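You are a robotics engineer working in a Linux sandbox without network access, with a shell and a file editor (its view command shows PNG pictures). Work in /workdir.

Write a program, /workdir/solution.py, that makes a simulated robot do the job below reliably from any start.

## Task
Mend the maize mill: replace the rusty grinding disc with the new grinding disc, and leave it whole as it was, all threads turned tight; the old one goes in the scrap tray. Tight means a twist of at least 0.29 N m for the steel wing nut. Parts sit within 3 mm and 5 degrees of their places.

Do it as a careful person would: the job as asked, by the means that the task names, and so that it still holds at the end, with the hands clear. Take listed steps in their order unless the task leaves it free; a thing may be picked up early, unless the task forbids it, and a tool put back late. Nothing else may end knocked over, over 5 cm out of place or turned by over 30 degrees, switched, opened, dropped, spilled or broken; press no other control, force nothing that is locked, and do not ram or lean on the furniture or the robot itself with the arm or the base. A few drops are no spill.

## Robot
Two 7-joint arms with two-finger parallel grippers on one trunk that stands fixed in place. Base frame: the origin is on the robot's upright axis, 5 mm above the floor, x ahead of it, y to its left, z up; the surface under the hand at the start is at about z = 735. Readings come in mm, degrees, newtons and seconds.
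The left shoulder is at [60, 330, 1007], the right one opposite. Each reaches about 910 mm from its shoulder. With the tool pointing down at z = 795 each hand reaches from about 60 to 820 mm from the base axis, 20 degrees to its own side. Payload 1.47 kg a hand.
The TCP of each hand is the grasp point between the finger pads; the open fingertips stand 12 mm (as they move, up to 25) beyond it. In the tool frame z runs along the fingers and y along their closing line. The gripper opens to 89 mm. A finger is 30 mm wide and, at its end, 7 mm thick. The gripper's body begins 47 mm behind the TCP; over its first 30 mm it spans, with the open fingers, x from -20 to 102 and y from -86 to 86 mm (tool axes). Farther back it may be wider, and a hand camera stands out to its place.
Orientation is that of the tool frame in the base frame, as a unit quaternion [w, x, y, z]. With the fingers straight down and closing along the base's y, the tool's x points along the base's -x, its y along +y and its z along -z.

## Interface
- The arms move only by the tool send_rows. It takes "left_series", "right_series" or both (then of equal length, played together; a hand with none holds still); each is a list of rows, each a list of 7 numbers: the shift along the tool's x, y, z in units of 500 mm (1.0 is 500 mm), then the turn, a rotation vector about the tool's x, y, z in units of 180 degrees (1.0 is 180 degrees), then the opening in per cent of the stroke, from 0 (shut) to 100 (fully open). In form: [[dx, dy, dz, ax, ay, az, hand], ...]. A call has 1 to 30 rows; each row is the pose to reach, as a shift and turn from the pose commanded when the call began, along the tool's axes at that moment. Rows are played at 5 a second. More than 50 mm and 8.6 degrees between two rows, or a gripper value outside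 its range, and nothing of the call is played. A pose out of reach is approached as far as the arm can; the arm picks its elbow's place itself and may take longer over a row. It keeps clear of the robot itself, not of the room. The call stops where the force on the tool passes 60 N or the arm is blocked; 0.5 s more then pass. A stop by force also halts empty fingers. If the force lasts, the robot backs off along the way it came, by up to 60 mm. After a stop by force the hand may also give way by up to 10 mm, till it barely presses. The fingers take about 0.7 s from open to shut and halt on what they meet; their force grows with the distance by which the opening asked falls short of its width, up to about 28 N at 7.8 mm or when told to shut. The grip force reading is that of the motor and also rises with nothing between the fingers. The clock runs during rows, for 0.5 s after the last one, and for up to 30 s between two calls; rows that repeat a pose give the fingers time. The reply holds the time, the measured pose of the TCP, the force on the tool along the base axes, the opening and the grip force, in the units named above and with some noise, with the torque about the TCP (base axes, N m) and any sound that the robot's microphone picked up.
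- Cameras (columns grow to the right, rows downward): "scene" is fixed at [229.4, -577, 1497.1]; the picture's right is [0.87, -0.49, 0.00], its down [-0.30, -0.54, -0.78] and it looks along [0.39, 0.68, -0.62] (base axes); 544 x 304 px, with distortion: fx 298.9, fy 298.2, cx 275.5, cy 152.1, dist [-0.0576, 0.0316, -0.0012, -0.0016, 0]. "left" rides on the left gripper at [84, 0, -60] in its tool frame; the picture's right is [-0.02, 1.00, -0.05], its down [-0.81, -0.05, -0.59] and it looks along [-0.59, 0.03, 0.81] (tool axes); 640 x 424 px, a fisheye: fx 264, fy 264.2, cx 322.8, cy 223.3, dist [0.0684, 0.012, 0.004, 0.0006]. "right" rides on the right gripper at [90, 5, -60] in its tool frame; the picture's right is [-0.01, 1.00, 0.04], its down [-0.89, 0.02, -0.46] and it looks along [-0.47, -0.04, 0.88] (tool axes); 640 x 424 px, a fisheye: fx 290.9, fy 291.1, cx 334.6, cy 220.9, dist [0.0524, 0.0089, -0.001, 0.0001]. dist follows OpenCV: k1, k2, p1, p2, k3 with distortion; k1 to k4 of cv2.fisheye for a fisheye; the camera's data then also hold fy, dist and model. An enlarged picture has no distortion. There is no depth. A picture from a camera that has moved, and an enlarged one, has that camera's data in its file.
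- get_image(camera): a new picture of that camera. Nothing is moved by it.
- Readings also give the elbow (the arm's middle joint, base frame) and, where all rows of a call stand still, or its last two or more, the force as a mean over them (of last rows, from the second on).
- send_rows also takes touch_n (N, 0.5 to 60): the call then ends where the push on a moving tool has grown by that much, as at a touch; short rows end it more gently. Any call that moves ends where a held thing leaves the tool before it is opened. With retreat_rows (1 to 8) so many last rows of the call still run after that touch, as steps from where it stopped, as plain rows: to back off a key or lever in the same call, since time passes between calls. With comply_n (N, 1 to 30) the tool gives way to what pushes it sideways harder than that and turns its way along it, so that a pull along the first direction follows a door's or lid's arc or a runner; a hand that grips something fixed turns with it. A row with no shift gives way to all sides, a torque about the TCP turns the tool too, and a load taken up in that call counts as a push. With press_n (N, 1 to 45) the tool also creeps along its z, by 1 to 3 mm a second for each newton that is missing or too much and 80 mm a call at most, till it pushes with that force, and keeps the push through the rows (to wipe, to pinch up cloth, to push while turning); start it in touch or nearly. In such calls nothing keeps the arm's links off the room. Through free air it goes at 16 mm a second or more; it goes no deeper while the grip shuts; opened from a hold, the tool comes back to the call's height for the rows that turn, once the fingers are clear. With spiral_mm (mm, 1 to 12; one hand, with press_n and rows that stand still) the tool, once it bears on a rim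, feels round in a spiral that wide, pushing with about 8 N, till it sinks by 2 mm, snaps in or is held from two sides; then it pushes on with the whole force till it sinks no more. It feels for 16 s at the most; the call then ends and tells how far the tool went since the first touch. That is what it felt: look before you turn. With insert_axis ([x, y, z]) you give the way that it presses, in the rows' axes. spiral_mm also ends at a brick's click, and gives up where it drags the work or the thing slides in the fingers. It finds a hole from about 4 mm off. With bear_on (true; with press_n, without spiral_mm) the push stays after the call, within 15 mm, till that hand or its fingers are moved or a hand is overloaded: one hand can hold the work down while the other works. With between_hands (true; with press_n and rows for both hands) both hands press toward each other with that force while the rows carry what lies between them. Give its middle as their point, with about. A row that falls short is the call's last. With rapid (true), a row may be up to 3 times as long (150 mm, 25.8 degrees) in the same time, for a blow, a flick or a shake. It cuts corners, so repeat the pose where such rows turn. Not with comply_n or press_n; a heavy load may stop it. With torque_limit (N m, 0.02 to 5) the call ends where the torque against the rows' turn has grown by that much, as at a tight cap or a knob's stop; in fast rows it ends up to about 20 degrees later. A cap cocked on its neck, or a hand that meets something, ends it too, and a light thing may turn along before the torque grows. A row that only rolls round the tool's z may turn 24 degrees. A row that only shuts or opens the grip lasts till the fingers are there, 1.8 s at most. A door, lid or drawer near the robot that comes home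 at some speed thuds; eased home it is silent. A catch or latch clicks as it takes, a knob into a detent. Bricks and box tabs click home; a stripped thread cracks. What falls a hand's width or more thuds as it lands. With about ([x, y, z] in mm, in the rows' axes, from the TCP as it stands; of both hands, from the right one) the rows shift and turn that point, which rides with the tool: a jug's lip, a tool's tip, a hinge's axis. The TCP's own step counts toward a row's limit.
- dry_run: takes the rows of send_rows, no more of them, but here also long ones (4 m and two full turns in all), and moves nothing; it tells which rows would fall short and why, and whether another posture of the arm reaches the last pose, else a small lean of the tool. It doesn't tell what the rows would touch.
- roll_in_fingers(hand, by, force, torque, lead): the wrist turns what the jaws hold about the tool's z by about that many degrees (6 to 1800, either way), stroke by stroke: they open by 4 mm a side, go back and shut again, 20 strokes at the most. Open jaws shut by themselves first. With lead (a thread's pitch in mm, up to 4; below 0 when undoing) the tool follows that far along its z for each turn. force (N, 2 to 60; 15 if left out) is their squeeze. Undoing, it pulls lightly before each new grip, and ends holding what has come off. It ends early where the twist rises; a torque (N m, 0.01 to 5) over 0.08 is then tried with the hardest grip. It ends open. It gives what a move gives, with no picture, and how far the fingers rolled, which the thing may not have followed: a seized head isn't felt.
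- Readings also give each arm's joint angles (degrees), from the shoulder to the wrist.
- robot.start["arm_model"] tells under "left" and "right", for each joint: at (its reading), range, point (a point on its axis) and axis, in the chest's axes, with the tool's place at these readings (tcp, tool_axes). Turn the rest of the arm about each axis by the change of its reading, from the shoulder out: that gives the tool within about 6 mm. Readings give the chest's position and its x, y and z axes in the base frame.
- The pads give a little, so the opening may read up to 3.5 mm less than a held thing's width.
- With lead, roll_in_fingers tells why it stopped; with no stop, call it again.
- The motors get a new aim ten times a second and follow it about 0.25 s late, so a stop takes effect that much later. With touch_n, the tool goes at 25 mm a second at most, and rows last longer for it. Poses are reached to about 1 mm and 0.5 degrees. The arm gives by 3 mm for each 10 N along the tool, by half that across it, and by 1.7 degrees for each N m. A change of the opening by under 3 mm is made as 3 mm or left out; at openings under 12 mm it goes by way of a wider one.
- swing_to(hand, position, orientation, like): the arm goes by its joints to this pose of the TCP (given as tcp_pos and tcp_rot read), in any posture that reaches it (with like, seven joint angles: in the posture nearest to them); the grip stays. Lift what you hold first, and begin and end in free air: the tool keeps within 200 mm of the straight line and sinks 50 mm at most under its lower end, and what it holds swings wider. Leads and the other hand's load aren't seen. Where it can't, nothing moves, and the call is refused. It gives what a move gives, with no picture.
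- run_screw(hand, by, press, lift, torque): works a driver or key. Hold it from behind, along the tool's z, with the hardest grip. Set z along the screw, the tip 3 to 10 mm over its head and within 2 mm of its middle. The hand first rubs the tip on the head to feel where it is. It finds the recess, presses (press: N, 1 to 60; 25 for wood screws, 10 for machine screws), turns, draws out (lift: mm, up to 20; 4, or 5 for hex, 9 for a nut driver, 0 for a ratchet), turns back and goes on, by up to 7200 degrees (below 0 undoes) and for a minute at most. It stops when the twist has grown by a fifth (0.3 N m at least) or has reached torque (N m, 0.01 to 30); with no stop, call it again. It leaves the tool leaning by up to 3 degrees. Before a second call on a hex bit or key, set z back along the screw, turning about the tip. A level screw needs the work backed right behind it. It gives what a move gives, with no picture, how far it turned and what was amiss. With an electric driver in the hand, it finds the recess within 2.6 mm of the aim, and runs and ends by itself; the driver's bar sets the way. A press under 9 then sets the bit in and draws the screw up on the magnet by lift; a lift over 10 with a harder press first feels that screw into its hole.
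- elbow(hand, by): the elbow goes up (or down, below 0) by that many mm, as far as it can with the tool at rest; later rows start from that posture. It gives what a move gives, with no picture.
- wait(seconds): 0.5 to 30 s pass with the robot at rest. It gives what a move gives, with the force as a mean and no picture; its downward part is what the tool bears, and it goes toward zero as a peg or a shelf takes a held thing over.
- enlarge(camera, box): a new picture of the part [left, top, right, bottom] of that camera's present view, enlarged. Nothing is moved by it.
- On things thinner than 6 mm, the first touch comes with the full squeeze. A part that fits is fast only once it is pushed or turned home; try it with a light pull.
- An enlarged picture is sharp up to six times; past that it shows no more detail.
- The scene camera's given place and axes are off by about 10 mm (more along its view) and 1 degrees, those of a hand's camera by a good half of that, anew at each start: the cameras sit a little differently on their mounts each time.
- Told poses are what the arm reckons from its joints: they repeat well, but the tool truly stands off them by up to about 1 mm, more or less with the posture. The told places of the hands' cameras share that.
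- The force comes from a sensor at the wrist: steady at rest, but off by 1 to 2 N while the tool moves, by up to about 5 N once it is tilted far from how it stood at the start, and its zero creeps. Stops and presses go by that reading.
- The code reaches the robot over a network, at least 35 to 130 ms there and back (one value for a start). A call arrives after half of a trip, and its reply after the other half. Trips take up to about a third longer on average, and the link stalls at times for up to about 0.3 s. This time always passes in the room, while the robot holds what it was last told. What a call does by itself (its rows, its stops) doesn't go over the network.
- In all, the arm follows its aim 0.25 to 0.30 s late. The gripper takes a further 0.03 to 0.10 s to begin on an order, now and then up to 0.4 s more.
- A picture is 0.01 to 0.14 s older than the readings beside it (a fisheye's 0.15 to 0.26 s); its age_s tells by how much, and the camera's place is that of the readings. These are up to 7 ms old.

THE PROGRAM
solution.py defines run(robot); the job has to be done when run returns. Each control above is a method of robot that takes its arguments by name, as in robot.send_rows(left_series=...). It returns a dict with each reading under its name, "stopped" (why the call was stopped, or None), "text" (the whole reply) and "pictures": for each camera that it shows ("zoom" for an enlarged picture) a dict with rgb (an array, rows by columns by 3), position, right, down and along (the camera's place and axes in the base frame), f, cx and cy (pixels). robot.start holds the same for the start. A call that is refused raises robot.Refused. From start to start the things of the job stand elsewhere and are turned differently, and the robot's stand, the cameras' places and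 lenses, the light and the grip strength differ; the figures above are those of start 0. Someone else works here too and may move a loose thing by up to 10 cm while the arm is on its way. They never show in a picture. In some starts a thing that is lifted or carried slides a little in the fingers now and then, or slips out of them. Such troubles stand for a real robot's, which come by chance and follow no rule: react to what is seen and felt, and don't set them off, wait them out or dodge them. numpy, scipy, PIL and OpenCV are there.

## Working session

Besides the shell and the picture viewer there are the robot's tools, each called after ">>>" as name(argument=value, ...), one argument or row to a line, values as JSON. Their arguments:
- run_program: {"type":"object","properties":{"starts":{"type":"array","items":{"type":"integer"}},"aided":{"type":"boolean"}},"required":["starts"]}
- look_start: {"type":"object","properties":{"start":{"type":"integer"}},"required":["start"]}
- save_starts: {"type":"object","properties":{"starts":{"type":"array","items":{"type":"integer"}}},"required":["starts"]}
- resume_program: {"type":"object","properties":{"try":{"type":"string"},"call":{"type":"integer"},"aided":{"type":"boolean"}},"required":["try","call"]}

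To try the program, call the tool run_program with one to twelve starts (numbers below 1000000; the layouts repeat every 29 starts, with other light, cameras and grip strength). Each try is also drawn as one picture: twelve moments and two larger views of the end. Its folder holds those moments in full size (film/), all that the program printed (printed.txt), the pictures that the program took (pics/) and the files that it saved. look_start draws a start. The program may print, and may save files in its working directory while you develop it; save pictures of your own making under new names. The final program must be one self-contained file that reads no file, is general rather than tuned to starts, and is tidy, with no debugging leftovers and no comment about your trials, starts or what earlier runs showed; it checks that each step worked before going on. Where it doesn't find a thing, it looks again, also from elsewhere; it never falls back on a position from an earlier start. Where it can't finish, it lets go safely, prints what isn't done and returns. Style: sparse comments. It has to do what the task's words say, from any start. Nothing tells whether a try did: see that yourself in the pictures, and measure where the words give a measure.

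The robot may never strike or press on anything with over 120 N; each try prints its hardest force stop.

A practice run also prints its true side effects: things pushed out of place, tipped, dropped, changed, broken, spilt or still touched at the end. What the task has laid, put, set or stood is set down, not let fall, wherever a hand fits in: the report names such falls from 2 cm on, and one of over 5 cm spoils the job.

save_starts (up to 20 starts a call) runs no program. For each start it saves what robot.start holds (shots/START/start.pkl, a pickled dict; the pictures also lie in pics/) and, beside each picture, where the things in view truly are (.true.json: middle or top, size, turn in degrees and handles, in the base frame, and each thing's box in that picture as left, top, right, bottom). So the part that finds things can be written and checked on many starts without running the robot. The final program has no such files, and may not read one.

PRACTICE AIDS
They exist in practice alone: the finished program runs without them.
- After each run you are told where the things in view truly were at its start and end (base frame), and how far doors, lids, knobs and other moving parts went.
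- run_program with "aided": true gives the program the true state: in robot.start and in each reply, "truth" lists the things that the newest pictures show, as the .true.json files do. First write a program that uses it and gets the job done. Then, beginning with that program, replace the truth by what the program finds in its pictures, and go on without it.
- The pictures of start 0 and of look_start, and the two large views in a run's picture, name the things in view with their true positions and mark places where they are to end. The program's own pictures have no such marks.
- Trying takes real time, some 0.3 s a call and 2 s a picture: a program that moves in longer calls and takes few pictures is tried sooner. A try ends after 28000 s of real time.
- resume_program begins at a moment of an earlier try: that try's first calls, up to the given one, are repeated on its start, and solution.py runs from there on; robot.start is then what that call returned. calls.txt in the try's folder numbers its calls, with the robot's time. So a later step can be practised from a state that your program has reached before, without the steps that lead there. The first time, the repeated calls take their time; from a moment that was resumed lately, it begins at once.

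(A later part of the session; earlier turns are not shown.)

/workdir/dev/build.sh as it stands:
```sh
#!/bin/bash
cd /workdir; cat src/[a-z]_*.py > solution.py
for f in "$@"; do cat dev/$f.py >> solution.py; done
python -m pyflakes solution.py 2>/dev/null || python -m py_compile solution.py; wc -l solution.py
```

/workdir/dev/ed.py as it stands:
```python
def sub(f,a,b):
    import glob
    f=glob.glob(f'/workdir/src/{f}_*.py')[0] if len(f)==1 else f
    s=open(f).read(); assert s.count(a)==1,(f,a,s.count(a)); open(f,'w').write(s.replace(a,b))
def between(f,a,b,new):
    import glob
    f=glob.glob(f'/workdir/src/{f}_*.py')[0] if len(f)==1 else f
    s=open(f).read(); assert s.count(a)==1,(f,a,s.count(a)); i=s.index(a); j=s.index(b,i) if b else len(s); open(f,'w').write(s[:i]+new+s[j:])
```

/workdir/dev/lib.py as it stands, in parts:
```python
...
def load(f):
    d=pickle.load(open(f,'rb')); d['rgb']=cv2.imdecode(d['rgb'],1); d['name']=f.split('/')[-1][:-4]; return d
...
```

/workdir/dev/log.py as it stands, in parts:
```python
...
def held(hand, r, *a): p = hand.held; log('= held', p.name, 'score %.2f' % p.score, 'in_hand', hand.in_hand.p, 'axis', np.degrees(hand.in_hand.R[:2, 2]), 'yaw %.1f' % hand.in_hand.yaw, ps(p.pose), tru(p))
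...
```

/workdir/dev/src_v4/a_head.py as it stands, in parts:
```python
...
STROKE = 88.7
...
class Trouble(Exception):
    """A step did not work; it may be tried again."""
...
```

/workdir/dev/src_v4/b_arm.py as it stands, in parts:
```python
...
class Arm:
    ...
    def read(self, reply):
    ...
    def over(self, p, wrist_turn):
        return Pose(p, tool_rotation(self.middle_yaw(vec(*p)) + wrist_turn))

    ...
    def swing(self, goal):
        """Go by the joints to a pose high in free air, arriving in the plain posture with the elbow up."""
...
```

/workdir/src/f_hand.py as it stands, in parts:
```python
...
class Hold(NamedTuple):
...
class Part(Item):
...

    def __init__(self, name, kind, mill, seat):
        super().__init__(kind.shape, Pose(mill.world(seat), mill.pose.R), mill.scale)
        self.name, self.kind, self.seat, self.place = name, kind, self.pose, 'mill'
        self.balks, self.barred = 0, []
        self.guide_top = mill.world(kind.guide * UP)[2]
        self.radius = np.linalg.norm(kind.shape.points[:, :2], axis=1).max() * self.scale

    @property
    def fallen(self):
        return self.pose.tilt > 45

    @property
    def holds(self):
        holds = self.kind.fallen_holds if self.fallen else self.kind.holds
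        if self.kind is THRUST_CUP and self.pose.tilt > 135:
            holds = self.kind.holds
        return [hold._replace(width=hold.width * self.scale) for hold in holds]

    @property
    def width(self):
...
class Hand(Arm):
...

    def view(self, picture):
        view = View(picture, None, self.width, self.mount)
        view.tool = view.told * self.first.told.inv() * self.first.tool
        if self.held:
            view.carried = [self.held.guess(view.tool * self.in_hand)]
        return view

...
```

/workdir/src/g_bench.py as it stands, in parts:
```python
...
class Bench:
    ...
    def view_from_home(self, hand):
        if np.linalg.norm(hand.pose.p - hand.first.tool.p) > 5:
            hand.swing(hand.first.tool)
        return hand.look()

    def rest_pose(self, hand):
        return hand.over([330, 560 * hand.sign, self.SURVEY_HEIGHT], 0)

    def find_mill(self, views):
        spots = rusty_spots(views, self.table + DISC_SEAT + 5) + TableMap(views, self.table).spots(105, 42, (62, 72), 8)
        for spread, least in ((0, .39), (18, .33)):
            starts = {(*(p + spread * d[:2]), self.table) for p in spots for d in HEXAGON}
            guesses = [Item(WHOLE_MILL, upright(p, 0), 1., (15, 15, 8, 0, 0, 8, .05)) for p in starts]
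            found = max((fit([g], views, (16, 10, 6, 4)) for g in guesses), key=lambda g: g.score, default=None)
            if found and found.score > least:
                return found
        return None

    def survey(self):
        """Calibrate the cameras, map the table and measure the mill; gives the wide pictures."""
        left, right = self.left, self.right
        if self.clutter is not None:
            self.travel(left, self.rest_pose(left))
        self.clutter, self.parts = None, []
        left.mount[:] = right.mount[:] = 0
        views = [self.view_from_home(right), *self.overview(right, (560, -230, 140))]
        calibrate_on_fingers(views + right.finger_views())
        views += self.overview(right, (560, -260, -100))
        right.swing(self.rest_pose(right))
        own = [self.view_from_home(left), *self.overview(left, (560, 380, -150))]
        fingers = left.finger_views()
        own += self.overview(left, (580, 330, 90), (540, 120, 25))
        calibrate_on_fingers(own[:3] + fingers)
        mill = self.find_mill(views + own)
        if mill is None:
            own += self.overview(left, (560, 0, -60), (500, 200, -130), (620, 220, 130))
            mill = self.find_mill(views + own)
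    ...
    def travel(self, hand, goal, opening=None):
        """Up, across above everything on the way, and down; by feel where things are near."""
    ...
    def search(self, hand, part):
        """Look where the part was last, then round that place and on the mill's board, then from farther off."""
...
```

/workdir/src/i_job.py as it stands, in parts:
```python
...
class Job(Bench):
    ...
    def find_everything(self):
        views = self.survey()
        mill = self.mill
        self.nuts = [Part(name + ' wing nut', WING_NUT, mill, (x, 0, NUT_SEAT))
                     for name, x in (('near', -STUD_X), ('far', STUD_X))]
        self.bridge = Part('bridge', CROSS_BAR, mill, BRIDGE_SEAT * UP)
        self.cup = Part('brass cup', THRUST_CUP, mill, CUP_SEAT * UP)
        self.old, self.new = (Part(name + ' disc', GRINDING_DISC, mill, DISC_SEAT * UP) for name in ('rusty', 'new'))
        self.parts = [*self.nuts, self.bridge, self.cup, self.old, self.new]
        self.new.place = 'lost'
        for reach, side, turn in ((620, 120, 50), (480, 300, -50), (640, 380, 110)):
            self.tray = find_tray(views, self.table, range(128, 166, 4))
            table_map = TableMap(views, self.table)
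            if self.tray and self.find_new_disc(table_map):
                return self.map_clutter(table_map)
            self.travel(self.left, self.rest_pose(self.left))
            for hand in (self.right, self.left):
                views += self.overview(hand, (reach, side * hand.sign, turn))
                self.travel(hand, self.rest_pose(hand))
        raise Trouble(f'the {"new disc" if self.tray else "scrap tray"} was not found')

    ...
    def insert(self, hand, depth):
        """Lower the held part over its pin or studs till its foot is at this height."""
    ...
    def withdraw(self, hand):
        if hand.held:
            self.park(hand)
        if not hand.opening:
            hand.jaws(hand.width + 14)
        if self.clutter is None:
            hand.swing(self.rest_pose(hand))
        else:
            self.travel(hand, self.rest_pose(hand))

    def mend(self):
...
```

```bash
cd /workdir && python - <<'E'
import sys; sys.path.insert(0,'dev')
from ed import *
sub('f','''    def view(self, picture):''','''    @property
    def at_home(self):
        return np.linalg.norm(self.pose.p - self.first.tool.p) < 5

    def view(self, picture):''')
sub('g','if np.linalg.norm(hand.pose.p - hand.first.tool.p) > 5:','if not hand.at_home:')
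sub('g','''    def find_mill(self, views):''','''    def retire(self, hand):
        if self.clutter is None:
            hand.swing(self.rest_pose(hand))
        else:
            self.travel(hand, self.rest_pose(hand))

    def find_mill(self, views):''')
sub('g','''        if self.clutter is not None:
            self.travel(left, self.rest_pose(left))
''','''        if not left.at_home:
            self.retire(left)
''')
sub('g','right.swing(self.rest_pose(right))','self.retire(right)')
s=open('src/i_job.py').read()
s=s.replace('''        if self.clutter is None:
            hand.swing(self.rest_pose(hand))
        else:
            self.travel(hand, self.rest_pose(hand))
''','''        self.retire(hand)
''').replace('self.travel(self.left, self.rest_pose(self.left))','self.retire(self.left)').replace('self.travel(hand, self.rest_pose(hand))','self.retire(hand)')
open('src/i_job.py','w').write(s)
between('g','    def rest_pose(self, hand):','    def find_mill','''    def retire(self, hand):
        rest = hand.over([330, 560 * hand.sign, self.SURVEY_HEIGHT], 0)
        if self.clutter is None:
            hand.swing(rest)
        else:
            self.travel(hand, rest)

''')
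E
grep -n rest_pose src/*.py
# how real slips happened: height above the table and what was going on
python - <<'E'
import glob,re
for f in sorted(glob.glob('/workdir/runs/*/log.txt')):
    L=open(f).read().split('\n')
    for i,l in enumerate(L):
        if 'left the tool' in l:
            ctx=next((m for m in L[i::-1] if ' > ' in m),''); nxt=next((m for m in L[i:] if 'TROUBLE' in m),'')
            if 'slipped' in nxt: print(f.split('/')[3],re.search(r'send \w \d+',l).group(0),re.search(r'\[[^]]*\] w \S+',l).group(0),re.search(r'row \d+',l).group(0),ctx.split('>')[1][:12],nxt.split('the ')[1][:12])
E
```

```text
008_start24 send l 14 [500.5, 194.6, 926.9] w 0.0 row 5  travel left new disc sli
010_start39 send l 7 [436.3, -52.4, 815.8] w 0.0 row 7  travel left near wing nu
013_start109 send l 30 [374.2, 94.0, 832.6] w 0.0 row 14  travel left brass cup sl
013_start112 send l 24 [684.9, 46.1, 1048.9] w 0.0 row 5  travel left far wing nut
013_start112 send l 15 [657.5, 69.6, 989.3] w 0.0 row 5  travel left far wing nut
014_start118 send l 6 [430.8, -35.0, 793.6] w 0.0 row 6  observe lef bridge slipp
015_start122 send l 14 [467.8, -60.2, 968.5] w 16.1 row 14  travel left near wing nu
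015_start122 send l 16 [470.9, 110.7, 972.6] w 0.0 row 9  travel left new disc sli
015_start122 send l 15 [543.0, 91.7, 972.8] w 0.0 row 11  travel left new disc sli
015_start128 send l 13 [500.6, 114.0, 966.1] w 19.6 row 11  travel left near wing nu
015_start131 send r 7 [742.3, -219.5, 803.2] w 0.0 row 5  inspect  rusty disc s
019_start9 send l 5 [604.0, 123.6, 922.9] w 0.0 row 5  observe lef brass cup sl
019_start9 send l 5 [602.6, 122.8, 922.3] w 0.0 row 5  observe lef brass cup sl
020_start3 send l 8 [636.1, 11.0, 923.2] w 0.0 row 8  observe lef rusty disc s
024_start325 send l 23 [448.1, 412.5, 1002.1] w 0.0 row 9  travel left bridge slipp
024_start325 send l 13 [423.8, -219.8, 851.8] w 0.0 row 4  travel left bridge slipp
024_start325 send l 8 [478.6, 153.1, 815.4] w 0.0 row 8  observe lef bridge slipp
024_start326 send l 7 [411.5, -103.9, 806.8] w 16.0 row 7  travel left far wing nut
024_start327 send l 7 [421.9, 82.9, 813.4] w 0.0 row 7  travel left brass cup sl
024_start327 send l 30 [610.5, 263.8, 1016.6] w 0.0 row 26  travel left brass cup sl
024_start341 send l 9 [600.5, 144.3, 963.0] w 0.0 row 7  observe lef bridge slipp
025_start345 send l 8 [475.8, -76.4, 782.9] w 29.2 row 7  inspect  far wing nut
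025_start345 send l 8 [475.2, -76.2, 909.0] w 0.0 row 4  travel left bridge slipp
025_start345 send l 8 [372.9, 112.7, 841.8] w 0.0 row 8  observe lef bridge slipp
025_start368 send l 7 [493.1, -112.2, 842.0] w 0.0 row 6  travel left rusty disc s
025_start368 send r 15 [495.3, -111.7, 927.9] w 0.0 row 5  travel righ rusty disc s
025_start368 send r 15 [495.1, -113.4, 935.4] w 0.0 row 5  travel righ rusty disc s
025_start368 send l 19 [482.2, 412.9, 926.4] w 0.0 row 5  travel left new disc sli
030_start391 send l 7 [430.6, -128.4, 769.1] w 14.7 row 1  inspect  near wing nu
030_start391 send l 7 [492.3, 264.1, 756.1] w 0.0 row 7  inspect  far wing nut
030_start391 send l 6 [452.4, -8.2, 806.3] w 0.0 row 6  travel left brass cup sl
030_start391 send l 8 [545.5, 495.2, 796.1] w 0.0 row 8  observe lef brass cup sl
```

```bash
cd /workdir && cat > dev/slip.py <<'E'


# ---- development: let carried parts fall at random
_run2 = run
class Clumsy:
    def __init__(s, r): s.r = r; s.start = r.start; s.Refused = r.Refused; s.rng = np.random.default_rng(int(r.start['pictures']['left']['rgb'].sum())); s.done = set()
    def __getattr__(s, k): return getattr(s.r, k)
    def send_rows(s, **kw):
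        side = 'left' if 'left_series' in kw else 'right'; rows = kw[side + '_series']; hand = getattr(JOB[0], side)
        if hand.held and len(kw) == 1 and len(rows) >= 12 and ST.get('step') not in s.done:
            s.done.add(ST.get('step'))
            if s.rng.random() < .45:
                k = int(s.rng.integers(2, len(rows) - 1))
                rows = [r[:6] + [min(100, (hand.width + 22) / STROKE * 100) if i >= k else r[6]] for i, r in enumerate(rows[:k + 2])]
                o = dict(s.r.send_rows(**{side + '_series': rows})); o['stopped'] = 'the held thing left the tool'; log('DROP', hand.held.name, o[side + '_tcp_pos'])
                return o
        return s.r.send_rows(**kw)
_att3 = Job.attempt
def att3(self, step, *a): ST['step'] = ST['n']; ST['searches'] = 0; return _att3(self, step, *a)
Job.attempt = att3
_search = Job.search
def search(self, hand, part):
    if ST['searches'] >= 2: raise Trouble('no more searching')
    try: return _search(self, hand, part)
    except Trouble: ST['searches'] += 1; raise
Job.search = search
def run(robot): _run2(Clumsy(robot))
E
dev/build.sh log slip
```

```text
1962 solution.py
```

>>> run_program(
  starts=[140,141,142,143,144,145,146,147,148,149,150,151],
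  aided=true,
)

```text
start 140: the program ran to its end; ended at 1286 s after 693 calls; force stops 0; side effects: none; picture: runs/033_start140/film.png
truly, at the start (base frame, mm): new grinding disc middle [501.0, 194.0, 744.0], turned -115.0 degrees; brass thrust cup middle [570.0, 2.0, 879.0], turned -89.0 degrees; mill bridge middle [570.0, 2.0, 906.0], turned -89.0 degrees; steel wing nut middle [500.0, 1.0, 909.0], turned -89.0 degrees; steel wing nut middle [640.0, 3.0, 909.0], turned -89.0 degrees; rusty grinding disc middle [570.0, 2.0, 859.0], turned -89.0 degrees; scrap top [476.0, -266.0, 737.0], turned -111.0 degrees
truly, at the end (base frame, mm): new grinding disc middle [571.0, 2.0, 859.0], turned -89.0 degrees; brass thrust cup middle [571.0, 2.0, 879.0], turned -89.0 degrees; mill bridge middle [571.0, 2.0, 905.0], turned -89.0 degrees; steel wing nut middle [500.0, 1.0, 909.0], turned -87.0 degrees; steel wing nut middle [640.0, 3.0, 909.0], turned 123.0 degrees; rusty grinding disc middle [480.0, -264.0, 748.0], turned -94.0 degrees; scrap top [476.0, -266.0, 737.0], turned -111.0 degrees
Trying again: the far wing nut slipped out of the fingers.
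Trying again: the rusty disc slipped out of the fingers.
The near wing nut is tight at 0.47 N m.
Trying again: the far wing nut slipped out of the fingers.
Trying again: the fingers met something on their way to the far wing nut.
Trying again: the fingers missed the far wing nut.
Trying again: the far wing nut is not where it was.
The far wing nut is tight at 0.47 N m.
The near wing nut is tight at 0.48 N m.
The mill is mended.

start 141: the program ran to its end; ended at 1749 s after 839 calls; force stops 0; side effects: none; picture: runs/033_start141/film.png
truly, at the start (base frame, mm): new grinding disc middle [542.0, 269.0, 758.0], turned 147.0 degrees; brass thrust cup middle [633.0, 49.0, 885.0], turned -92.0 degrees; mill bridge middle [633.0, 49.0, 910.0], turned -92.0 degrees; steel wing nut middle [568.0, 52.0, 914.0], turned -92.0 degrees; steel wing nut middle [699.0, 47.0, 916.0], turned -142.0 degrees; rusty grinding disc middle [633.0, 49.0, 866.0], turned -92.0 degrees; scrap top [577.0, -204.0, 752.0], turned -105.0 degrees
truly, at the end (base frame, mm): new grinding disc middle [634.0, 49.0, 866.0], turned 178.0 degrees; brass thrust cup middle [634.0, 49.0, 885.0], turned 141.0 degrees; mill bridge middle [633.0, 49.0, 910.0], turned -92.0 degrees; steel wing nut middle [568.0, 52.0, 913.0], turned 21.0 degrees; steel wing nut middle [699.0, 47.0, 913.0], turned 108.0 degrees; rusty grinding disc middle [580.0, -204.0, 762.0], turned -136.0 degrees; scrap top [578.0, -204.0, 752.0], turned -105.0 degrees; tin of peaches middle [424.0, -473.0, 807.0], turned 19.0 degrees
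Trying again: the brass cup slipped out of the fingers.
Trying again: the near wing nut is not where it was.
The near wing nut is tight at 0.49 N m.
Trying again: the far wing nut slipped out of the fingers.
Trying again: the fingers missed the far wing nut.
The far wing nut is tight at 0.51 N m.
The near wing nut is tight at 0.47 N m.
The mill is mended.

start 142: the program ran to its end; ended at 1416 s after 737 calls; force stops 0; side effects: cm rusty was dropped, not set down; cm disc was dropped, not set down; cm bridge was dropped, not set down; picture: runs/033_start142/film.png
truly, at the start (base frame, mm): new grinding disc middle [495.0, 218.0, 749.0], turned 162.0 degrees; brass thrust cup middle [618.0, 130.0, 876.0], turned -93.0 degrees; mill bridge middle [618.0, 130.0, 901.0], turned -93.0 degrees; steel wing nut middle [553.0, 134.0, 905.0], turned -93.0 degrees; steel wing nut middle [683.0, 126.0, 905.0], turned 39.0 degrees; rusty grinding disc middle [618.0, 130.0, 857.0], turned -93.0 degrees; scrap top [636.0, -190.0, 743.0], turned -96.0 degrees; toilet roll middle [484.0, 424.0, 786.0], turned -20.0 degrees
truly, at the end (base frame, mm): new grinding disc middle [618.0, 130.0, 857.0], turned -94.0 degrees; brass thrust cup middle [618.0, 129.0, 876.0], turned -93.0 degrees; mill bridge middle [618.0, 130.0, 901.0], turned -93.0 degrees; steel wing nut middle [553.0, 134.0, 904.0], turned 89.0 degrees; steel wing nut middle [683.0, 126.0, 904.0], turned -95.0 degrees; rusty grinding disc middle [639.0, -189.0, 753.0], turned -125.0 degrees; scrap top [636.0, -190.0, 743.0], turned -96.0 degrees; toilet roll middle [479.0, 446.0, 786.0], turned -14.0 degrees
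Trying again: the bridge slipped out of the fingers.
Trying again: the rusty disc slipped out of the fingers.
Trying again: the new disc slipped out of the fingers.
Trying again: the near wing nut slipped out of the fingers.
Trying again: the near wing nut is not seen where it was put.
Trying again: the near wing nut slipped out of the fingers.
Trying again: the near wing nut slipped out of the fingers.
Trying again: the fingers missed the near wing nut.
Trying again: the near wing nut is not where it was.
The near wing nut is tight at 0.48 N m.
Trying again: the far wing nut is not where it was.
The far wing nut is tight at 0.49 N m.
The near wing nut is tight at 0.45 N m.
The mill is mended.

start 143: the program ran to its end; ended at 1440 s after 543 calls; force stops 0; side effects: cm rusty was dropped, not set down; picture: runs/033_start143/film.png
truly, at the start (base frame, mm): new grinding disc middle [478.0, 125.0, 746.0], turned 64.0 degrees; brass thrust cup middle [618.0, 75.0, 885.0], turned -91.0 degrees; mill bridge middle [618.0, 75.0, 912.0], turned -91.0 degrees; steel wing nut middle [547.0, 77.0, 916.0], turned -91.0 degrees; steel wing nut middle [690.0, 74.0, 916.0], turned -91.0 degrees; rusty grinding disc middle [618.0, 75.0, 864.0], turned -91.0 degrees; scrap top [493.0, -209.0, 738.0], turned -42.0 degrees; scrap tray middle [493.0, -209.0, 748.0], turned -42.0 degrees
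truly, at the end (base frame, mm): new grinding disc middle [478.0, 125.0, 746.0], turned 64.0 degrees; brass thrust cup middle [421.0, -31.0, 744.0], turned -120.0 degrees; mill bridge middle [416.0, 368.0, 765.0], turned -90.0 degrees; steel wing nut middle [485.0, 244.0, 745.0], turned 90.0 degrees; steel wing nut middle [481.0, 495.0, 745.0], turned -168.0 degrees; rusty grinding disc middle [618.0, 75.0, 864.0], turned -92.0 degrees; scrap top [493.0, -210.0, 738.0], turned -42.0 degrees
Trying again: the far wing nut slipped out of the fingers.
Trying again: the rusty disc slipped out of the fingers.
Trying again: the rusty disc was not found.
Trying again: the rusty disc was not found.
Trying again: no more searching.
Trying again: no more searching.
Trying again: no more searching.
Trying again: no more searching.
Giving up: no more searching.
Not done: take off the rusty disc; put the rusty disc in the scrap tray; put on the new disc; put on the brass cup; put on the bridge; screw on the near wing nut; screw on the far wing nut; go over the near wing nut again.

start 144: the program ran to its end; ended at 915 s after 446 calls; force stops 0; side effects: none; picture: runs/033_start144/film.png
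truly, at the start (base frame, mm): new grinding disc middle [472.0, -119.0, 743.0], turned -79.0 degrees; brass thrust cup middle [626.0, -28.0, 872.0], turned -96.0 degrees; mill bridge middle [626.0, -28.0, 897.0], turned -96.0 degrees; steel wing nut middle [560.0, -20.0, 902.0], turned -1.0 degrees; steel wing nut middle [692.0, -35.0, 901.0], turned -96.0 degrees; rusty grinding disc middle [626.0, -28.0, 852.0], turned -96.0 degrees; scrap top [534.0, -360.0, 736.0], turned -63.0 degrees; box of flan powder middle [631.0, 196.0, 782.0], turned -52.0 degrees
truly, at the end (base frame, mm): new grinding disc middle [454.0, 21.0, 743.0], turned 168.0 degrees; brass thrust cup middle [416.0, 52.0, 741.0], turned -96.0 degrees; mill bridge middle [443.0, 204.0, 760.0], turned -125.0 degrees; steel wing nut middle [475.0, 70.0, 742.0], turned -27.0 degrees; steel wing nut middle [547.0, 8.0, 742.0], turned 80.0 degrees; rusty grinding disc middle [535.0, -360.0, 747.0], turned -170.0 degrees; scrap top [534.0, -360.0, 736.0], turned -63.0 degrees
Trying again: the near wing nut slipped out of the fingers.
Trying again: the far wing nut slipped out of the fingers.
Trying again: the bridge slipped out of the fingers.
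Trying again: the rusty disc slipped out of the fingers.
Trying again: the new disc slipped out of the fingers.
Trying again: the fingers missed the new disc.
Trying again: the fingers missed the new disc.
Trying again: the fingers missed the new disc.
Trying again: the fingers missed the new disc.
Trying again: the fingers missed the new disc.
Trying again: the fingers missed the new disc.
Giving up: the fingers missed the new disc.
Not done: put on the new disc; put on the brass cup; put on the bridge; screw on the near wing nut; screw on the far wing nut; go over the near wing nut again.

start 145: the program ran to its end; ended at 591 s after 291 calls; force stops 0; side effects: none; picture: runs/033_start145/film.png
truly, at the start (base frame, mm): new grinding disc middle [625.0, 311.0, 747.0], turned -102.0 degrees; brass thrust cup middle [656.0, 82.0, 887.0], turned -93.0 degrees; mill bridge middle [656.0, 82.0, 914.0], turned -93.0 degrees; steel wing nut middle [584.0, 87.0, 918.0], turned -93.0 degrees; steel wing nut middle [728.0, 78.0, 919.0], turned -158.0 degrees; rusty grinding disc middle [656.0, 82.0, 866.0], turned -93.0 degrees; scrap top [636.0, -217.0, 739.0], turned -96.0 degrees
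truly, at the end (base frame, mm): new grinding disc middle [625.0, 311.0, 747.0], turned -102.0 degrees; brass thrust cup middle [656.0, 82.0, 887.0], turned -93.0 degrees; mill bridge middle [656.0, 82.0, 914.0], turned -93.0 degrees; steel wing nut middle [442.0, -72.0, 746.0], turned 45.0 degrees; steel wing nut middle [728.0, 78.0, 919.0], turned -158.0 degrees; rusty grinding disc middle [656.0, 82.0, 866.0], turned -93.0 degrees; scrap top [636.0, -217.0, 739.0], turned -96.0 degrees; tin of peaches middle [417.0, 412.0, 794.0], turned -134.0 degrees; toilet roll middle [426.0, -390.0, 782.0], turned -145.0 degrees
Trying again: the near wing nut slipped out of the fingers.
Trying again: the fingers missed the near wing nut.
Trying again: the near wing nut is not where it was.
Trying again: the fingers met something on their way to the near wing nut.
Trying again: the fingers missed the near wing nut.
Trying again: the near wing nut is not where it was.
Trying again: the fingers missed the near wing nut.
Giving up: the near wing nut is not where it was.
Not done: take off the near wing nut; take off the far wing nut; take off the bridge; take off the brass cup; take off the rusty disc; put the rusty disc in the scrap tray; put on the new disc; put on the brass cup; put on the bridge; screw on the near wing nut; screw on the far wing nut; go over the near wing nut again.

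start 146: the program ran to its end; ended at 1795 s after 836 calls; force stops 0; side effects: none; picture: runs/033_start146/film.png
truly, at the start (base frame, mm): new grinding disc middle [534.0, 101.0, 758.0], turned -101.0 degrees; brass thrust cup middle [649.0, 14.0, 890.0], turned -88.0 degrees; mill bridge middle [649.0, 14.0, 916.0], turned -88.0 degrees; steel wing nut middle [581.0, 12.0, 922.0], turned 70.0 degrees; steel wing nut middle [717.0, 16.0, 920.0], turned -88.0 degrees; rusty grinding disc middle [649.0, 14.0, 870.0], turned -88.0 degrees; scrap top [529.0, -307.0, 752.0], turned -74.0 degrees
truly, at the end (base frame, mm): new grinding disc middle [650.0, 14.0, 870.0], turned -91.0 degrees; brass thrust cup middle [650.0, 14.0, 890.0], turned -85.0 degrees; mill bridge middle [650.0, 14.0, 916.0], turned -88.0 degrees; steel wing nut middle [581.0, 12.0, 920.0], turned 9.0 degrees; steel wing nut middle [717.0, 16.0, 920.0], turned -171.0 degrees; rusty grinding disc middle [531.0, -306.0, 763.0], turned -180.0 degrees; scrap top [529.0, -307.0, 752.0], turned -74.0 degrees
Trying again: the far wing nut slipped out of the fingers.
Trying again: the rusty disc slipped out of the fingers.
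Trying again: the bridge slipped out of the fingers.
The near wing nut is tight at 0.50 N m.
Trying again: the far wing nut slipped out of the fingers.
Trying again: the far wing nut slipped out of the fingers.
Trying again: the far wing nut slipped out of the fingers.
The far wing nut is tight at 0.45 N m.
The near wing nut is tight at 0.49 N m.
The mill is mended.

start 147: the program ran to its end; ended at 1386 s after 530 calls; force stops 0; side effects: cm rusty on the floor; cm rusty was dropped, not set down; picture: runs/033_start147/film.png
truly, at the start (base frame, mm): new grinding disc middle [463.0, 496.0, 751.0], turned 23.0 degrees; brass thrust cup middle [579.0, 209.0, 877.0], turned -86.0 degrees; mill bridge middle [579.0, 209.0, 901.0], turned -86.0 degrees; steel wing nut middle [514.0, 204.0, 907.0], turned 109.0 degrees; steel wing nut middle [644.0, 214.0, 905.0], turned 60.0 degrees; rusty grinding disc middle [579.0, 209.0, 858.0], turned -86.0 degrees; scrap top [681.0, -72.0, 744.0], turned -74.0 degrees
truly, at the end (base frame, mm): new grinding disc middle [463.0, 496.0, 751.0], turned 23.0 degrees; brass thrust cup middle [497.0, -41.0, 749.0], turned -120.0 degrees; mill bridge middle [409.0, 60.0, 767.0], turned -120.0 degrees; steel wing nut middle [442.0, 204.0, 750.0], turned 94.0 degrees; steel wing nut middle [420.0, 340.0, 750.0], turned 90.0 degrees; scrap top [681.0, -72.0, 744.0], turned -74.0 degrees; jar of honey middle [601.0, 581.0, 792.0], turned 2.0 degrees
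Trying again: the near wing nut slipped out of the fingers.
Trying again: the rusty disc slipped out of the fingers.
Trying again: the rusty disc was not found.
Trying again: the rusty disc was not found.
Trying again: no more searching.
Trying again: no more searching.
Trying again: no more searching.
Trying again: no more searching.
Giving up: no more searching.
Not done: take off the rusty disc; put the rusty disc in the scrap tray; put on the new disc; put on the brass cup; put on the bridge; screw on the near wing nut; screw on the far wing nut; go over the near wing nut again.

start 148: the program ran to its end; ended at 1497 s after 687 calls; force stops 0; side effects: none; picture: runs/033_start148/film.png
truly, at the start (base frame, mm): new grinding disc middle [737.0, 180.0, 754.0], turned 107.0 degrees; brass thrust cup middle [636.0, 11.0, 878.0], turned -96.0 degrees; mill bridge middle [636.0, 11.0, 902.0], turned -96.0 degrees; steel wing nut middle [573.0, 18.0, 906.0], turned -96.0 degrees; steel wing nut middle [700.0, 5.0, 906.0], turned -96.0 degrees; rusty grinding disc middle [636.0, 11.0, 859.0], turned -96.0 degrees; scrap top [604.0, -235.0, 748.0], turned -100.0 degrees; toilet roll middle [569.0, 281.0, 792.0], turned -72.0 degrees
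truly, at the end (base frame, mm): new grinding disc middle [637.0, 12.0, 859.0], turned 173.0 degrees; brass thrust cup middle [636.0, 12.0, 878.0], turned -96.0 degrees; mill bridge middle [637.0, 11.0, 902.0], turned -96.0 degrees; steel wing nut middle [573.0, 18.0, 906.0], turned 6.0 degrees; steel wing nut middle [700.0, 5.0, 906.0], turned -114.0 degrees; rusty grinding disc middle [602.0, -236.0, 758.0], turned -100.0 degrees; scrap top [604.0, -235.0, 748.0], turned -100.0 degrees
Trying again: the brass cup slipped out of the fingers.
Trying again: the bridge slipped out of the fingers.
The near wing nut is tight at 0.49 N m.
The far wing nut is tight at 0.55 N m.
The near wing nut is tight at 0.49 N m.
The mill is mended.

start 149: the program ran to its end; ended at 1605 s after 777 calls; force stops 0; side effects: none; picture: runs/033_start149/film.png
truly, at the start (base frame, mm): new grinding disc middle [485.0, 67.0, 752.0], turned 50.0 degrees; brass thrust cup middle [642.0, 91.0, 882.0], turned -84.0 degrees; mill bridge middle [642.0, 91.0, 907.0], turned -84.0 degrees; steel wing nut middle [576.0, 84.0, 911.0], turned -84.0 degrees; steel wing nut middle [709.0, 98.0, 913.0], turned -174.0 degrees; rusty grinding disc middle [642.0, 91.0, 862.0], turned -84.0 degrees; scrap top [700.0, -177.0, 745.0], turned -66.0 degrees
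truly, at the end (base frame, mm): new grinding disc middle [643.0, 91.0, 862.0], turned 96.0 degrees; brass thrust cup middle [643.0, 91.0, 882.0], turned -84.0 degrees; mill bridge middle [643.0, 91.0, 907.0], turned -83.0 degrees; steel wing nut middle [576.0, 84.0, 911.0], turned 125.0 degrees; steel wing nut middle [709.0, 98.0, 911.0], turned -56.0 degrees; rusty grinding disc middle [702.0, -177.0, 756.0], turned 130.0 degrees; scrap top [700.0, -177.0, 745.0], turned -66.0 degrees
Trying again: the rusty disc slipped out of the fingers.
Trying again: the new disc slipped out of the fingers.
Trying again: the near wing nut slipped out of the fingers.
Trying again: the near wing nut slipped out of the fingers.
Trying again: the near wing nut slipped out of the fingers.
Trying again: the fingers missed the near wing nut.
Trying again: the near wing nut is not where it was.
The near wing nut is tight at 0.51 N m.
The far wing nut is tight at 0.46 N m.
The near wing nut is tight at 0.52 N m.
The mill is mended.

start 150: the program ran to its end; ended at 1055 s after 500 calls; force stops 0; side effects: none; picture: runs/033_start150/film.png
truly, at the start (base frame, mm): new grinding disc middle [580.0, 335.0, 749.0], turned -42.0 degrees; brass thrust cup middle [653.0, 108.0, 878.0], turned -91.0 degrees; mill bridge middle [653.0, 108.0, 903.0], turned -91.0 degrees; steel wing nut middle [587.0, 109.0, 906.0], turned -91.0 degrees; steel wing nut middle [719.0, 106.0, 906.0], turned -91.0 degrees; rusty grinding disc middle [653.0, 108.0, 858.0], turned -91.0 degrees; scrap top [716.0, -231.0, 743.0], turned -60.0 degrees
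truly, at the end (base frame, mm): new grinding disc middle [653.0, 108.0, 858.0], turned -1.0 degrees; brass thrust cup middle [589.0, 180.0, 748.0], turned -19.0 degrees; mill bridge middle [468.0, -4.0, 767.0], turned -120.0 degrees; steel wing nut middle [505.0, 252.0, 749.0], turned 90.0 degrees; steel wing nut middle [386.0, -127.0, 749.0], turned -78.0 degrees; rusty grinding disc middle [716.0, -231.0, 753.0], turned -150.0 degrees; scrap top [716.0, -231.0, 743.0], turned -60.0 degrees; jar of honey middle [530.0, 504.0, 791.0], turned -8.0 degrees
Trying again: the far wing nut slipped out of the fingers.
Trying again: the rusty disc is not where it was.
Trying again: the new disc slipped out of the fingers.
Trying again: the new disc slipped out of the fingers.
Trying again: the brass cup slipped out of the fingers.
Trying again: the fingers met something on their way to the brass cup.
Trying again: the fingers met something on their way to the brass cup.
Trying again: the fingers met something on their way to the brass cup.
Trying again: the fingers met something on their way to the brass cup.
Trying again: the fingers met something on their way to the brass cup.
Trying again: the fingers met something on their way to the brass cup.
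Giving up: the fingers met something on their way to the brass cup.
Not done: put on the brass cup; put on the bridge; screw on the near wing nut; screw on the far wing nut; go over the near wing nut again.

start 151: the program ran to its end; ended at 1120 s after 548 calls; force stops 0; side effects: cm bridge was dropped, not set down; cm rusty was dropped, not set down; picture: runs/033_start151/film.png
truly, at the start (base frame, mm): new grinding disc middle [394.0, 127.0, 759.0], turned 134.0 degrees; brass thrust cup middle [641.0, 69.0, 885.0], turned -85.0 degrees; mill bridge middle [641.0, 69.0, 910.0], turned -85.0 degrees; steel wing nut middle [576.0, 63.0, 915.0], turned 107.0 degrees; steel wing nut middle [706.0, 74.0, 914.0], turned -147.0 degrees; rusty grinding disc middle [641.0, 69.0, 866.0], turned -85.0 degrees; scrap top [651.0, -250.0, 753.0], turned -71.0 degrees; blue plastic beaker middle [547.0, 356.0, 796.0], turned 38.0 degrees
truly, at the end (base frame, mm): new grinding disc middle [641.0, 69.0, 866.0], turned -175.0 degrees; brass thrust cup middle [640.0, 68.0, 885.0], turned 96.0 degrees; mill bridge middle [415.0, -33.0, 760.0], turned 51.0 degrees; steel wing nut middle [413.0, -117.0, 758.0], turned -57.0 degrees; steel wing nut middle [493.0, -80.0, 758.0], turned -120.0 degrees; rusty grinding disc middle [662.0, -266.0, 763.0], turned -6.0 degrees; scrap top [661.0, -268.0, 753.0], turned -65.0 degrees
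Trying again: the near wing nut slipped out of the fingers.
Trying again: the bridge slipped out of the fingers.
Trying again: the rusty disc slipped out of the fingers.
Trying again: the brass cup slipped out of the fingers.
Trying again: the bridge slipped out of the fingers.
Trying again: the bridge is out of reach.
Trying again: the bridge is out of reach.
Trying again: the bridge is out of reach.
Trying again: the bridge is out of reach.
Trying again: the bridge is out of reach.
Trying again: the bridge is out of reach.
Giving up: the bridge is out of reach.
Not done: put on the bridge; screw on the near wing nut; screw on the far wing nut; go over the near wing nut again.
```

```bash
cd /workdir && cat > dev/G <<'E'
#!/bin/bash
# run t0 t1 [pattern]
awk -v a=$2 -v b=$3 '$1>=a && $1<=b' /workdir/runs/$1/log.txt | grep -E "${4:-= (grip|seen|held)|TROUBLE|DROP|> (stand_up|park|search)|send . 1 }" | sed 's/np.float64//g; s/np.int64//g; s/\([0-9]\.[0-9]\)[0-9]\{3,\}/\1/g; s/  */ /g; s/ m \[[^]]*\] q \[[^]]*\]//; s/Hold(width=//; s/level=//; s/across=//; s/array//' | awk '{k=$0; sub(/^ *[0-9.]+ +[0-9]+ /,"",k); if (k!=p) print; p=k}' | cut -c1-${5:-160}
E
chmod +x dev/G; dev/G 033_start145 200 600 | tail -62
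```

```text
 306.5 148 . send l 1 [556.7, -37.2, 761.0] w 44.5 f [0.1, 0.1, 0.1] 
 308.8 150 = held near wing nut score 0.79 in_hand [-13.14 0.53 15.68] axis [55.72 -2.62] yaw -90.4 [569.4 -35.3 782.8] y-81.8 t103.5 TRUE d [ 9.4 1.7 17.8] y-8
 314.1 153 = held near wing nut score 0.71 in_hand [-13.74 0.57 16.22] axis [55.76 -3.04] yaw -91.0 [ 432.3 -161. 788.7] y-53.5 t101.8 TRUE d [ 8.3 7. 17.7] y-5
 321.9 157 = seen True near wing nut score 0.77 [ 431.6 -161.9 745.9] y-54.0 t103.3 TRUE d [ 6.6 6.1 18.9] y-54.0 t102
 321.9 157 = grip ((44.1), 13, 90), (35.9), -28, (62.1), ([ 0., 0., 38.]))
 326.4 160 = seen True near wing nut score 0.78 [ 432.2 -161.6 745.4] y-53.8 t103.6 TRUE d [ 7.2 6.4 18.4] y-54.0 t102
 332.6 163 . send l 1 [422.5, -169.8, 764.4] w 0.0 f [0.0, -0.2, 0.2] / stopped in row 1 (left hand): the held thing left the tool; the commanded pose is now th
 334.7 164 TROUBLE the fingers missed the near wing nut
 334.7 164 > stand_up left near wing nut
 334.7 164 = grip ((44.1), 13, 90), (36.1), 0, (62.1), ([ 0., 0., 38.]))
 338.2 167 = seen False near wing nut score 0.03 [ 432.2 -161.6 745.4] y-53.8 t103.6 TRUE d [-40.8 -40.6 18.4] y-103.0 t102
 338.2 167 TROUBLE the near wing nut is not where it was
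 338.2 167 > search left near wing nut
 344.8 170 = seen False near wing nut score 0.05 [ 432.2 -161.6 745.4] y-53.8 t103.6 TRUE d [-40.8 -40.6 18.4] y-103.0 t102
 381.2 188 = seen True near wing nut score 0.75 [ 483.1 -124.2 745.4] y-102.8 t102.1 TRUE d [10.1 -3.2 18.4] y-103.0 t102
 381.2 188 = seen None near wing nut score 0.75 [ 483.1 -124.2 745.4] y-102.8 t102.1 TRUE d [10.1 -3.2 18.4] y-103.0 t102
 381.2 188 > stand_up left near wing nut
 381.2 188 = grip ((44.1), 13, 90), (167.1), 0, (62.1), ([ 0., 0., 38.]))
 389.3 191 = seen True near wing nut score 0.76 [ 483.4 -123.8 745.4] y-103.0 t102.2 TRUE d [10.4 -2.8 18.4] y-103.0 t102
 394.6 193 . send l 1 [469.9, -120.9, 760.3] w 44.5 f [0.0, 0.2, 0.2] 
 396.9 195 = held near wing nut score 0.77 in_hand [13.47 -0.36 15.93] axis [-56. 2.08] yaw 90.1 [ 483. -124. 782.5] y-102.9 t102.0 TRUE d [ 9. -2. 17.5] y-103.
 403.8 198 = held near wing nut score 0.77 in_hand [13.68 -0.33 15.71] axis [-55.98 1.77] yaw 90.4 [449.8 -28. 790.4] y138.3 t102.2 TRUE d [-7.2 -8. 17.4] y139.
 412.5 203 = seen True near wing nut score 0.77 [448.8 -28.6 745.1] y138.8 t102.1 TRUE d [-7.2 -8.6 18.1] y139.0 t102
 412.5 203 = grip ((44.1), 13, 90), (408.7), 42, (62.1), ([ 0., 0., 38.]))
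 420.1 207 = seen True near wing nut score 0.67 [448.5 -28.5 745.3] y138.7 t101.8 TRUE d [-7.5 -8.5 18.3] y139.0 t102
 426.9 211 . send l 1 [459.2, -14.7, 801.9] w 62.1 f [0.1, 0.1, 0.2] / hardest press of base, trunk or arm so far: 68 N
 426.9 211 TROUBLE the fingers met something on their way to the near wing nut
 426.9 211 > stand_up left near wing nut
 426.9 211 = grip ((44.1), 13, 90), (228.7), 0, (62.1), ([ 0., 0., 38.]))
 436.3 215 = seen True near wing nut score 0.73 [449. -28.6 745.4] y138.5 t102.9 TRUE d [-7. -8.6 18.4] y139.0 t102
 443.7 219 . send l 1 [457.5, -18.6, 760.5] w 44.5 f [-0.2, -0.1, 0.4] / hardest press of base, trunk or arm so far: 68 N
 446.0 221 = held near wing nut score 0.77 in_hand [-12.59 0.47 15.41] axis [55.8 -2.57] yaw -90.6 [449.9 -28.8 783.2] y139.1 t102.9 TRUE d [-6.1 -8.8 18.2] y13
 455.0 224 = held near wing nut score 0.70 in_hand [-12.91 0.48 15.63] axis [55.69 -2.21] yaw -90.1 [ 424.8 -170. 789.3] y-55.3 t102.2 TRUE d [ 7.8 6. 18.3] y-5
 462.3 228 = seen True near wing nut score 0.77 [ 424.4 -170.2 745.6] y-55.5 t103.2 TRUE d [ 7.4 5.8 18.6] y-56.0 t102
 462.3 228 = grip ((44.1), 13, 90), (34.4), -28, (62.1), ([ 0., 0., 38.]))
 466.8 231 = seen True near wing nut score 0.79 [ 425. -170.2 745.2] y-55.8 t103.6 TRUE d [ 8. 5.8 18.2] y-56.0 t102
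 472.4 234 . send l 1 [414.8, -177.1, 764.7] w 30.7 f [0.0, 0.0, 0.1] / hardest press of base, trunk or arm so far: 68 N / stopped in row 1 (left hand): the hel
 474.2 235 TROUBLE the fingers missed the near wing nut
 474.2 235 > stand_up left near wing nut
 474.2 235 = grip ((44.1), 13, 90), (214.1), 0, (62.1), ([ 0., 0., 38.]))
 482.2 238 = seen False near wing nut score 0.22 [ 425. -170.2 745.2] y-55.8 t103.6 TRUE d [-12. -19.2 18.2] y-140.0 t102
 482.2 238 TROUBLE the near wing nut is not where it was
 482.2 238 > search left near wing nut
 488.9 241 = seen False near wing nut score 0.32 [ 425. -170.2 745.2] y-55.8 t103.6 TRUE d [-12. -19.2 18.2] y-140.0 t102
 526.1 259 = seen True near wing nut score 0.78 [ 442.8 -159.9 745.6] y-140.2 t102.2 TRUE d [ 5.8 -8.9 18.6] y-140.0 t102
 526.1 259 = seen None near wing nut score 0.78 [ 442.8 -159.9 745.6] y-140.2 t102.2 TRUE d [ 5.8 -8.9 18.6] y-140.0 t102
 526.1 259 > stand_up left near wing nut
 526.1 259 = grip ((44.1), 13, 90), (129.7), 0, (62.1), ([ 0., 0., 38.]))
 532.9 262 = seen True near wing nut score 0.77 [ 442.8 -159.5 745.4] y-140.2 t102.3 TRUE d [ 5.8 -8.5 18.4] y-140.0 t102
 539.2 265 . send l 1 [435.2, -149.4, 761.0] w 44.5 f [-0.2, 0.0, 0.6] / hardest press of base, trunk or arm so far: 68 N
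 541.4 267 = held near wing nut score 0.69 in_hand [12.47 0.34 16.33] axis [-56.01 -1.64] yaw 89.6 [ 442.2 -158.4 783.3] y-139.9 t102.3 TRUE d [ 6.2 -8.4 17.3] 
 547.8 270 = held near wing nut score 0.75 in_hand [12.66 0.3 16.18] axis [-56.03 -1.79] yaw 89.7 [445.1 -67.3 790.1] y135.1 t102.3 TRUE d [-7.9 -7.3 18.1] y135
 557.1 275 = seen True near wing nut score 0.77 [444.2 -67.1 745.3] y134.9 t102.2 TRUE d [-8.8 -7.1 18.3] y135.0 t102
 557.1 275 = grip ((44.1), 13, 90), (404.8), 42, (62.1), ([ 0., 0., 38.]))
 562.1 278 = seen True near wing nut score 0.70 [444.6 -66.8 745.3] y134.9 t101.8 TRUE d [-8.4 -6.8 18.3] y135.0 t102
 568.4 281 . send l 1 [457.8, -56.5, 766.9] w 4.5 f [0.1, 0.2, 1.3] / the left wrist leant on something, up to 12 N / hardest press of base, trunk or arm so far
 570.2 282 TROUBLE the fingers missed the near wing nut
 570.2 282 > stand_up left near wing nut
 570.2 282 = grip ((44.1), 13, 90), (224.9), 0, (62.1), ([ 0., 0., 38.]))
 578.1 284 . send l 1 [454.3, -57.0, 809.7] w 62.7 f [-0.1, -0.3, 0.2] / hardest press of base, trunk or arm so far: 68 N
 579.3 286 = seen False near wing nut score 0.25 [444.6 -66.8 745.3] y134.9 t101.8 TRUE d [ 2.6 5.2 10.3] y45.0 t0
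 579.3 286 TROUBLE the near wing nut is not where it was
```

```bash
cd /workdir/dev && cat > t38.py <<'E'
from off import *
import re
for f in sorted(glob.glob('/workdir/runs/0[123]*/log.txt')):
    run=f.split('/')[3]; L=open(f).read().split('\n'); g=None; pic=None; seen=None
    for i,l in enumerate(L):
        l=l.replace('np.float64','').replace('np.int64','')
        if '= grip' in l:
            m=re.search(r'\), (-?\d+), \(?[\d.]+\)?, array',l); g=m and int(m.group(1)); seen=None
        elif ' pic ' in l: pic=int(l.split()[-1])
        elif '= seen True' in l and 'nut' in l and g is not None:
            t=float(re.search(r' t([\d.]+)',l).group(1)); seen=(l,pic,t) if t>45 else None
        elif seen and re.search(r'send l 1 ',l):
            w=float(re.search(r' w ([\d.]+)',l).group(1)); p=np.array(eval(re.search(r'\[[^]]*\]',l).group(0)))
            try:
                d=load(f'/workdir/runs/{run}/v{seen[1]:03d}.pkl'); it=d['items'][1 if 'near' in seen[0] else 2]
                print(run,l.split()[0],'pitch',g,'tilt',round(seen[2]),'roll',round(np.degrees(np.arcsin(it[2][2,0]))),'dw %.1f'%(w-41.6*it[3]),'pic',seen[1])
            except Exception as e: pass
            seen=g=None
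E
python t38.py | awk '{printf "%s | ", $0; if (NR%2==0) print ""}' | sed 's/_start/_/g'
```

```text
020_20 290.9 pitch -14 tilt 103 roll 11 dw -12.7 pic 34 | 020_20 595.8 pitch 0 tilt 180 roll 0 dw 0.2 pic 48 | 
020_20 627.8 pitch 49 tilt 176 roll 0 dw 0.2 pic 52 | 020_20 650.4 pitch 0 tilt 102 roll 10 dw 0.2 pic 56 | 
020_20 680.0 pitch 42 tilt 102 roll 10 dw 0.2 pic 60 | 020_23 248.4 pitch -14 tilt 103 roll -9 dw 17.9 pic 35 | 
020_23 259.7 pitch -14 tilt 104 roll -11 dw 17.9 pic 36 | 020_23 430.1 pitch 0 tilt 102 roll 9 dw 0.3 pic 50 | 
020_23 456.8 pitch -28 tilt 103 roll 10 dw 0.3 pic 54 | 020_3 302.8 pitch 0 tilt 102 roll -9 dw 0.4 pic 34 | 
020_3 325.9 pitch 49 tilt 102 roll -10 dw 0.4 pic 38 | 020_3 827.4 pitch 0 tilt 121 roll 0 dw 0.4 pic 57 | 
020_9 281.9 pitch 0 tilt 103 roll 1 dw 0.2 pic 33 | 020_9 303.5 pitch 0 tilt 121 roll -2 dw 0.2 pic 37 | 
020_9 334.6 pitch 28 tilt 102 roll 10 dw 0.2 pic 41 | 024_327 269.4 pitch 0 tilt 102 roll -9 dw 0.4 pic 35 | 
024_327 295.9 pitch 42 tilt 102 roll -10 dw 0.4 pic 39 | 025_345 414.4 pitch 14 tilt 121 roll -5 dw 0.5 pic 39 | 
025_345 447.1 pitch -28 tilt 104 roll -10 dw 0.5 pic 43 | 030_391 304.7 pitch 0 tilt 103 roll -11 dw 0.5 pic 38 | 
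030_391 339.0 pitch 49 tilt 102 roll -11 dw 0.5 pic 42 | 030_391 529.0 pitch 0 tilt 103 roll 7 dw 0.5 pic 59 | 
030_391 562.4 pitch 49 tilt 102 roll 9 dw 0.5 pic 63 | 033_140 966.0 pitch 0 tilt 103 roll 7 dw 0.3 pic 99 | 
033_140 998.9 pitch 49 tilt 102 roll 10 dw 17.8 pic 103 | 033_140 1014.0 pitch 0 tilt 104 roll 10 dw 0.3 pic 104 | 
033_140 1038.7 pitch -28 tilt 104 roll 10 dw -38.4 pic 108 | 033_141 1284.8 pitch 0 tilt 102 roll -10 dw 0.4 pic 125 | 
033_141 1319.6 pitch 49 tilt 102 roll -10 dw -13.9 pic 129 | 033_141 1337.8 pitch 0 tilt 103 roll -9 dw 0.4 pic 130 | 
033_141 1368.2 pitch -28 tilt 102 roll -9 dw 0.4 pic 134 | 033_142 819.8 pitch 0 tilt 180 roll 0 dw 0.2 pic 98 | 
033_142 866.1 pitch 0 tilt 104 roll 10 dw 0.2 pic 104 | 033_142 910.4 pitch 0 tilt 121 roll 1 dw 0.2 pic 109 | 
033_142 972.5 pitch 0 tilt 103 roll 10 dw 0.2 pic 120 | 033_142 999.2 pitch -28 tilt 104 roll 9 dw -23.0 pic 124 | 
033_143 428.8 pitch 0 tilt 102 roll 7 dw -21.6 pic 41 | 033_143 462.1 pitch 42 tilt 102 roll 10 dw 0.4 pic 45 | 
033_144 289.2 pitch 0 tilt 121 roll 0 dw 0.2 pic 38 | 033_144 315.6 pitch 42 tilt 121 roll 0 dw 0.2 pic 42 | 
033_145 306.5 pitch 0 tilt 104 roll 10 dw 0.3 pic 35 | 033_145 332.6 pitch -28 tilt 104 roll 10 dw -44.2 pic 39 | 
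033_145 394.6 pitch 0 tilt 102 roll 10 dw 0.3 pic 50 | 033_145 426.9 pitch 42 tilt 102 roll 10 dw 17.9 pic 54 | 
033_145 443.7 pitch 0 tilt 103 roll 12 dw 0.3 pic 55 | 033_145 472.4 pitch -28 tilt 104 roll 9 dw -13.5 pic 59 | 
033_145 539.2 pitch 0 tilt 102 roll -10 dw 0.3 pic 70 | 033_145 568.4 pitch 42 tilt 102 roll -10 dw -39.7 pic 74 | 
033_146 589.2 pitch -7 tilt 122 roll -1 dw 0.7 pic 43 | 033_146 622.9 pitch 28 tilt 103 roll 10 dw 0.7 pic 47 | 
033_146 1352.5 pitch 0 tilt 102 roll 10 dw 0.4 pic 134 | 033_146 1391.2 pitch 0 tilt 121 roll 1 dw 0.4 pic 138 | 
033_146 1428.1 pitch 0 tilt 103 roll -10 dw 0.4 pic 142 | 033_146 1457.4 pitch -28 tilt 103 roll -10 dw 0.7 pic 146 | 
033_149 883.0 pitch 0 tilt 102 roll -10 dw 0.6 pic 93 | 033_149 943.7 pitch 0 tilt 102 roll 10 dw 0.6 pic 103 | 
033_149 972.9 pitch 42 tilt 102 roll 10 dw 0.6 pic 107 | 033_149 1035.4 pitch 0 tilt 102 roll -10 dw 0.6 pic 118 | 
033_149 1066.4 pitch 42 tilt 102 roll -10 dw -28.5 pic 122 | 033_151 268.3 pitch 0 tilt 102 roll 10 dw 0.3 pic 35 | 
033_151 298.3 pitch 49 tilt 103 roll 10 dw 0.3 pic 39 | 
```

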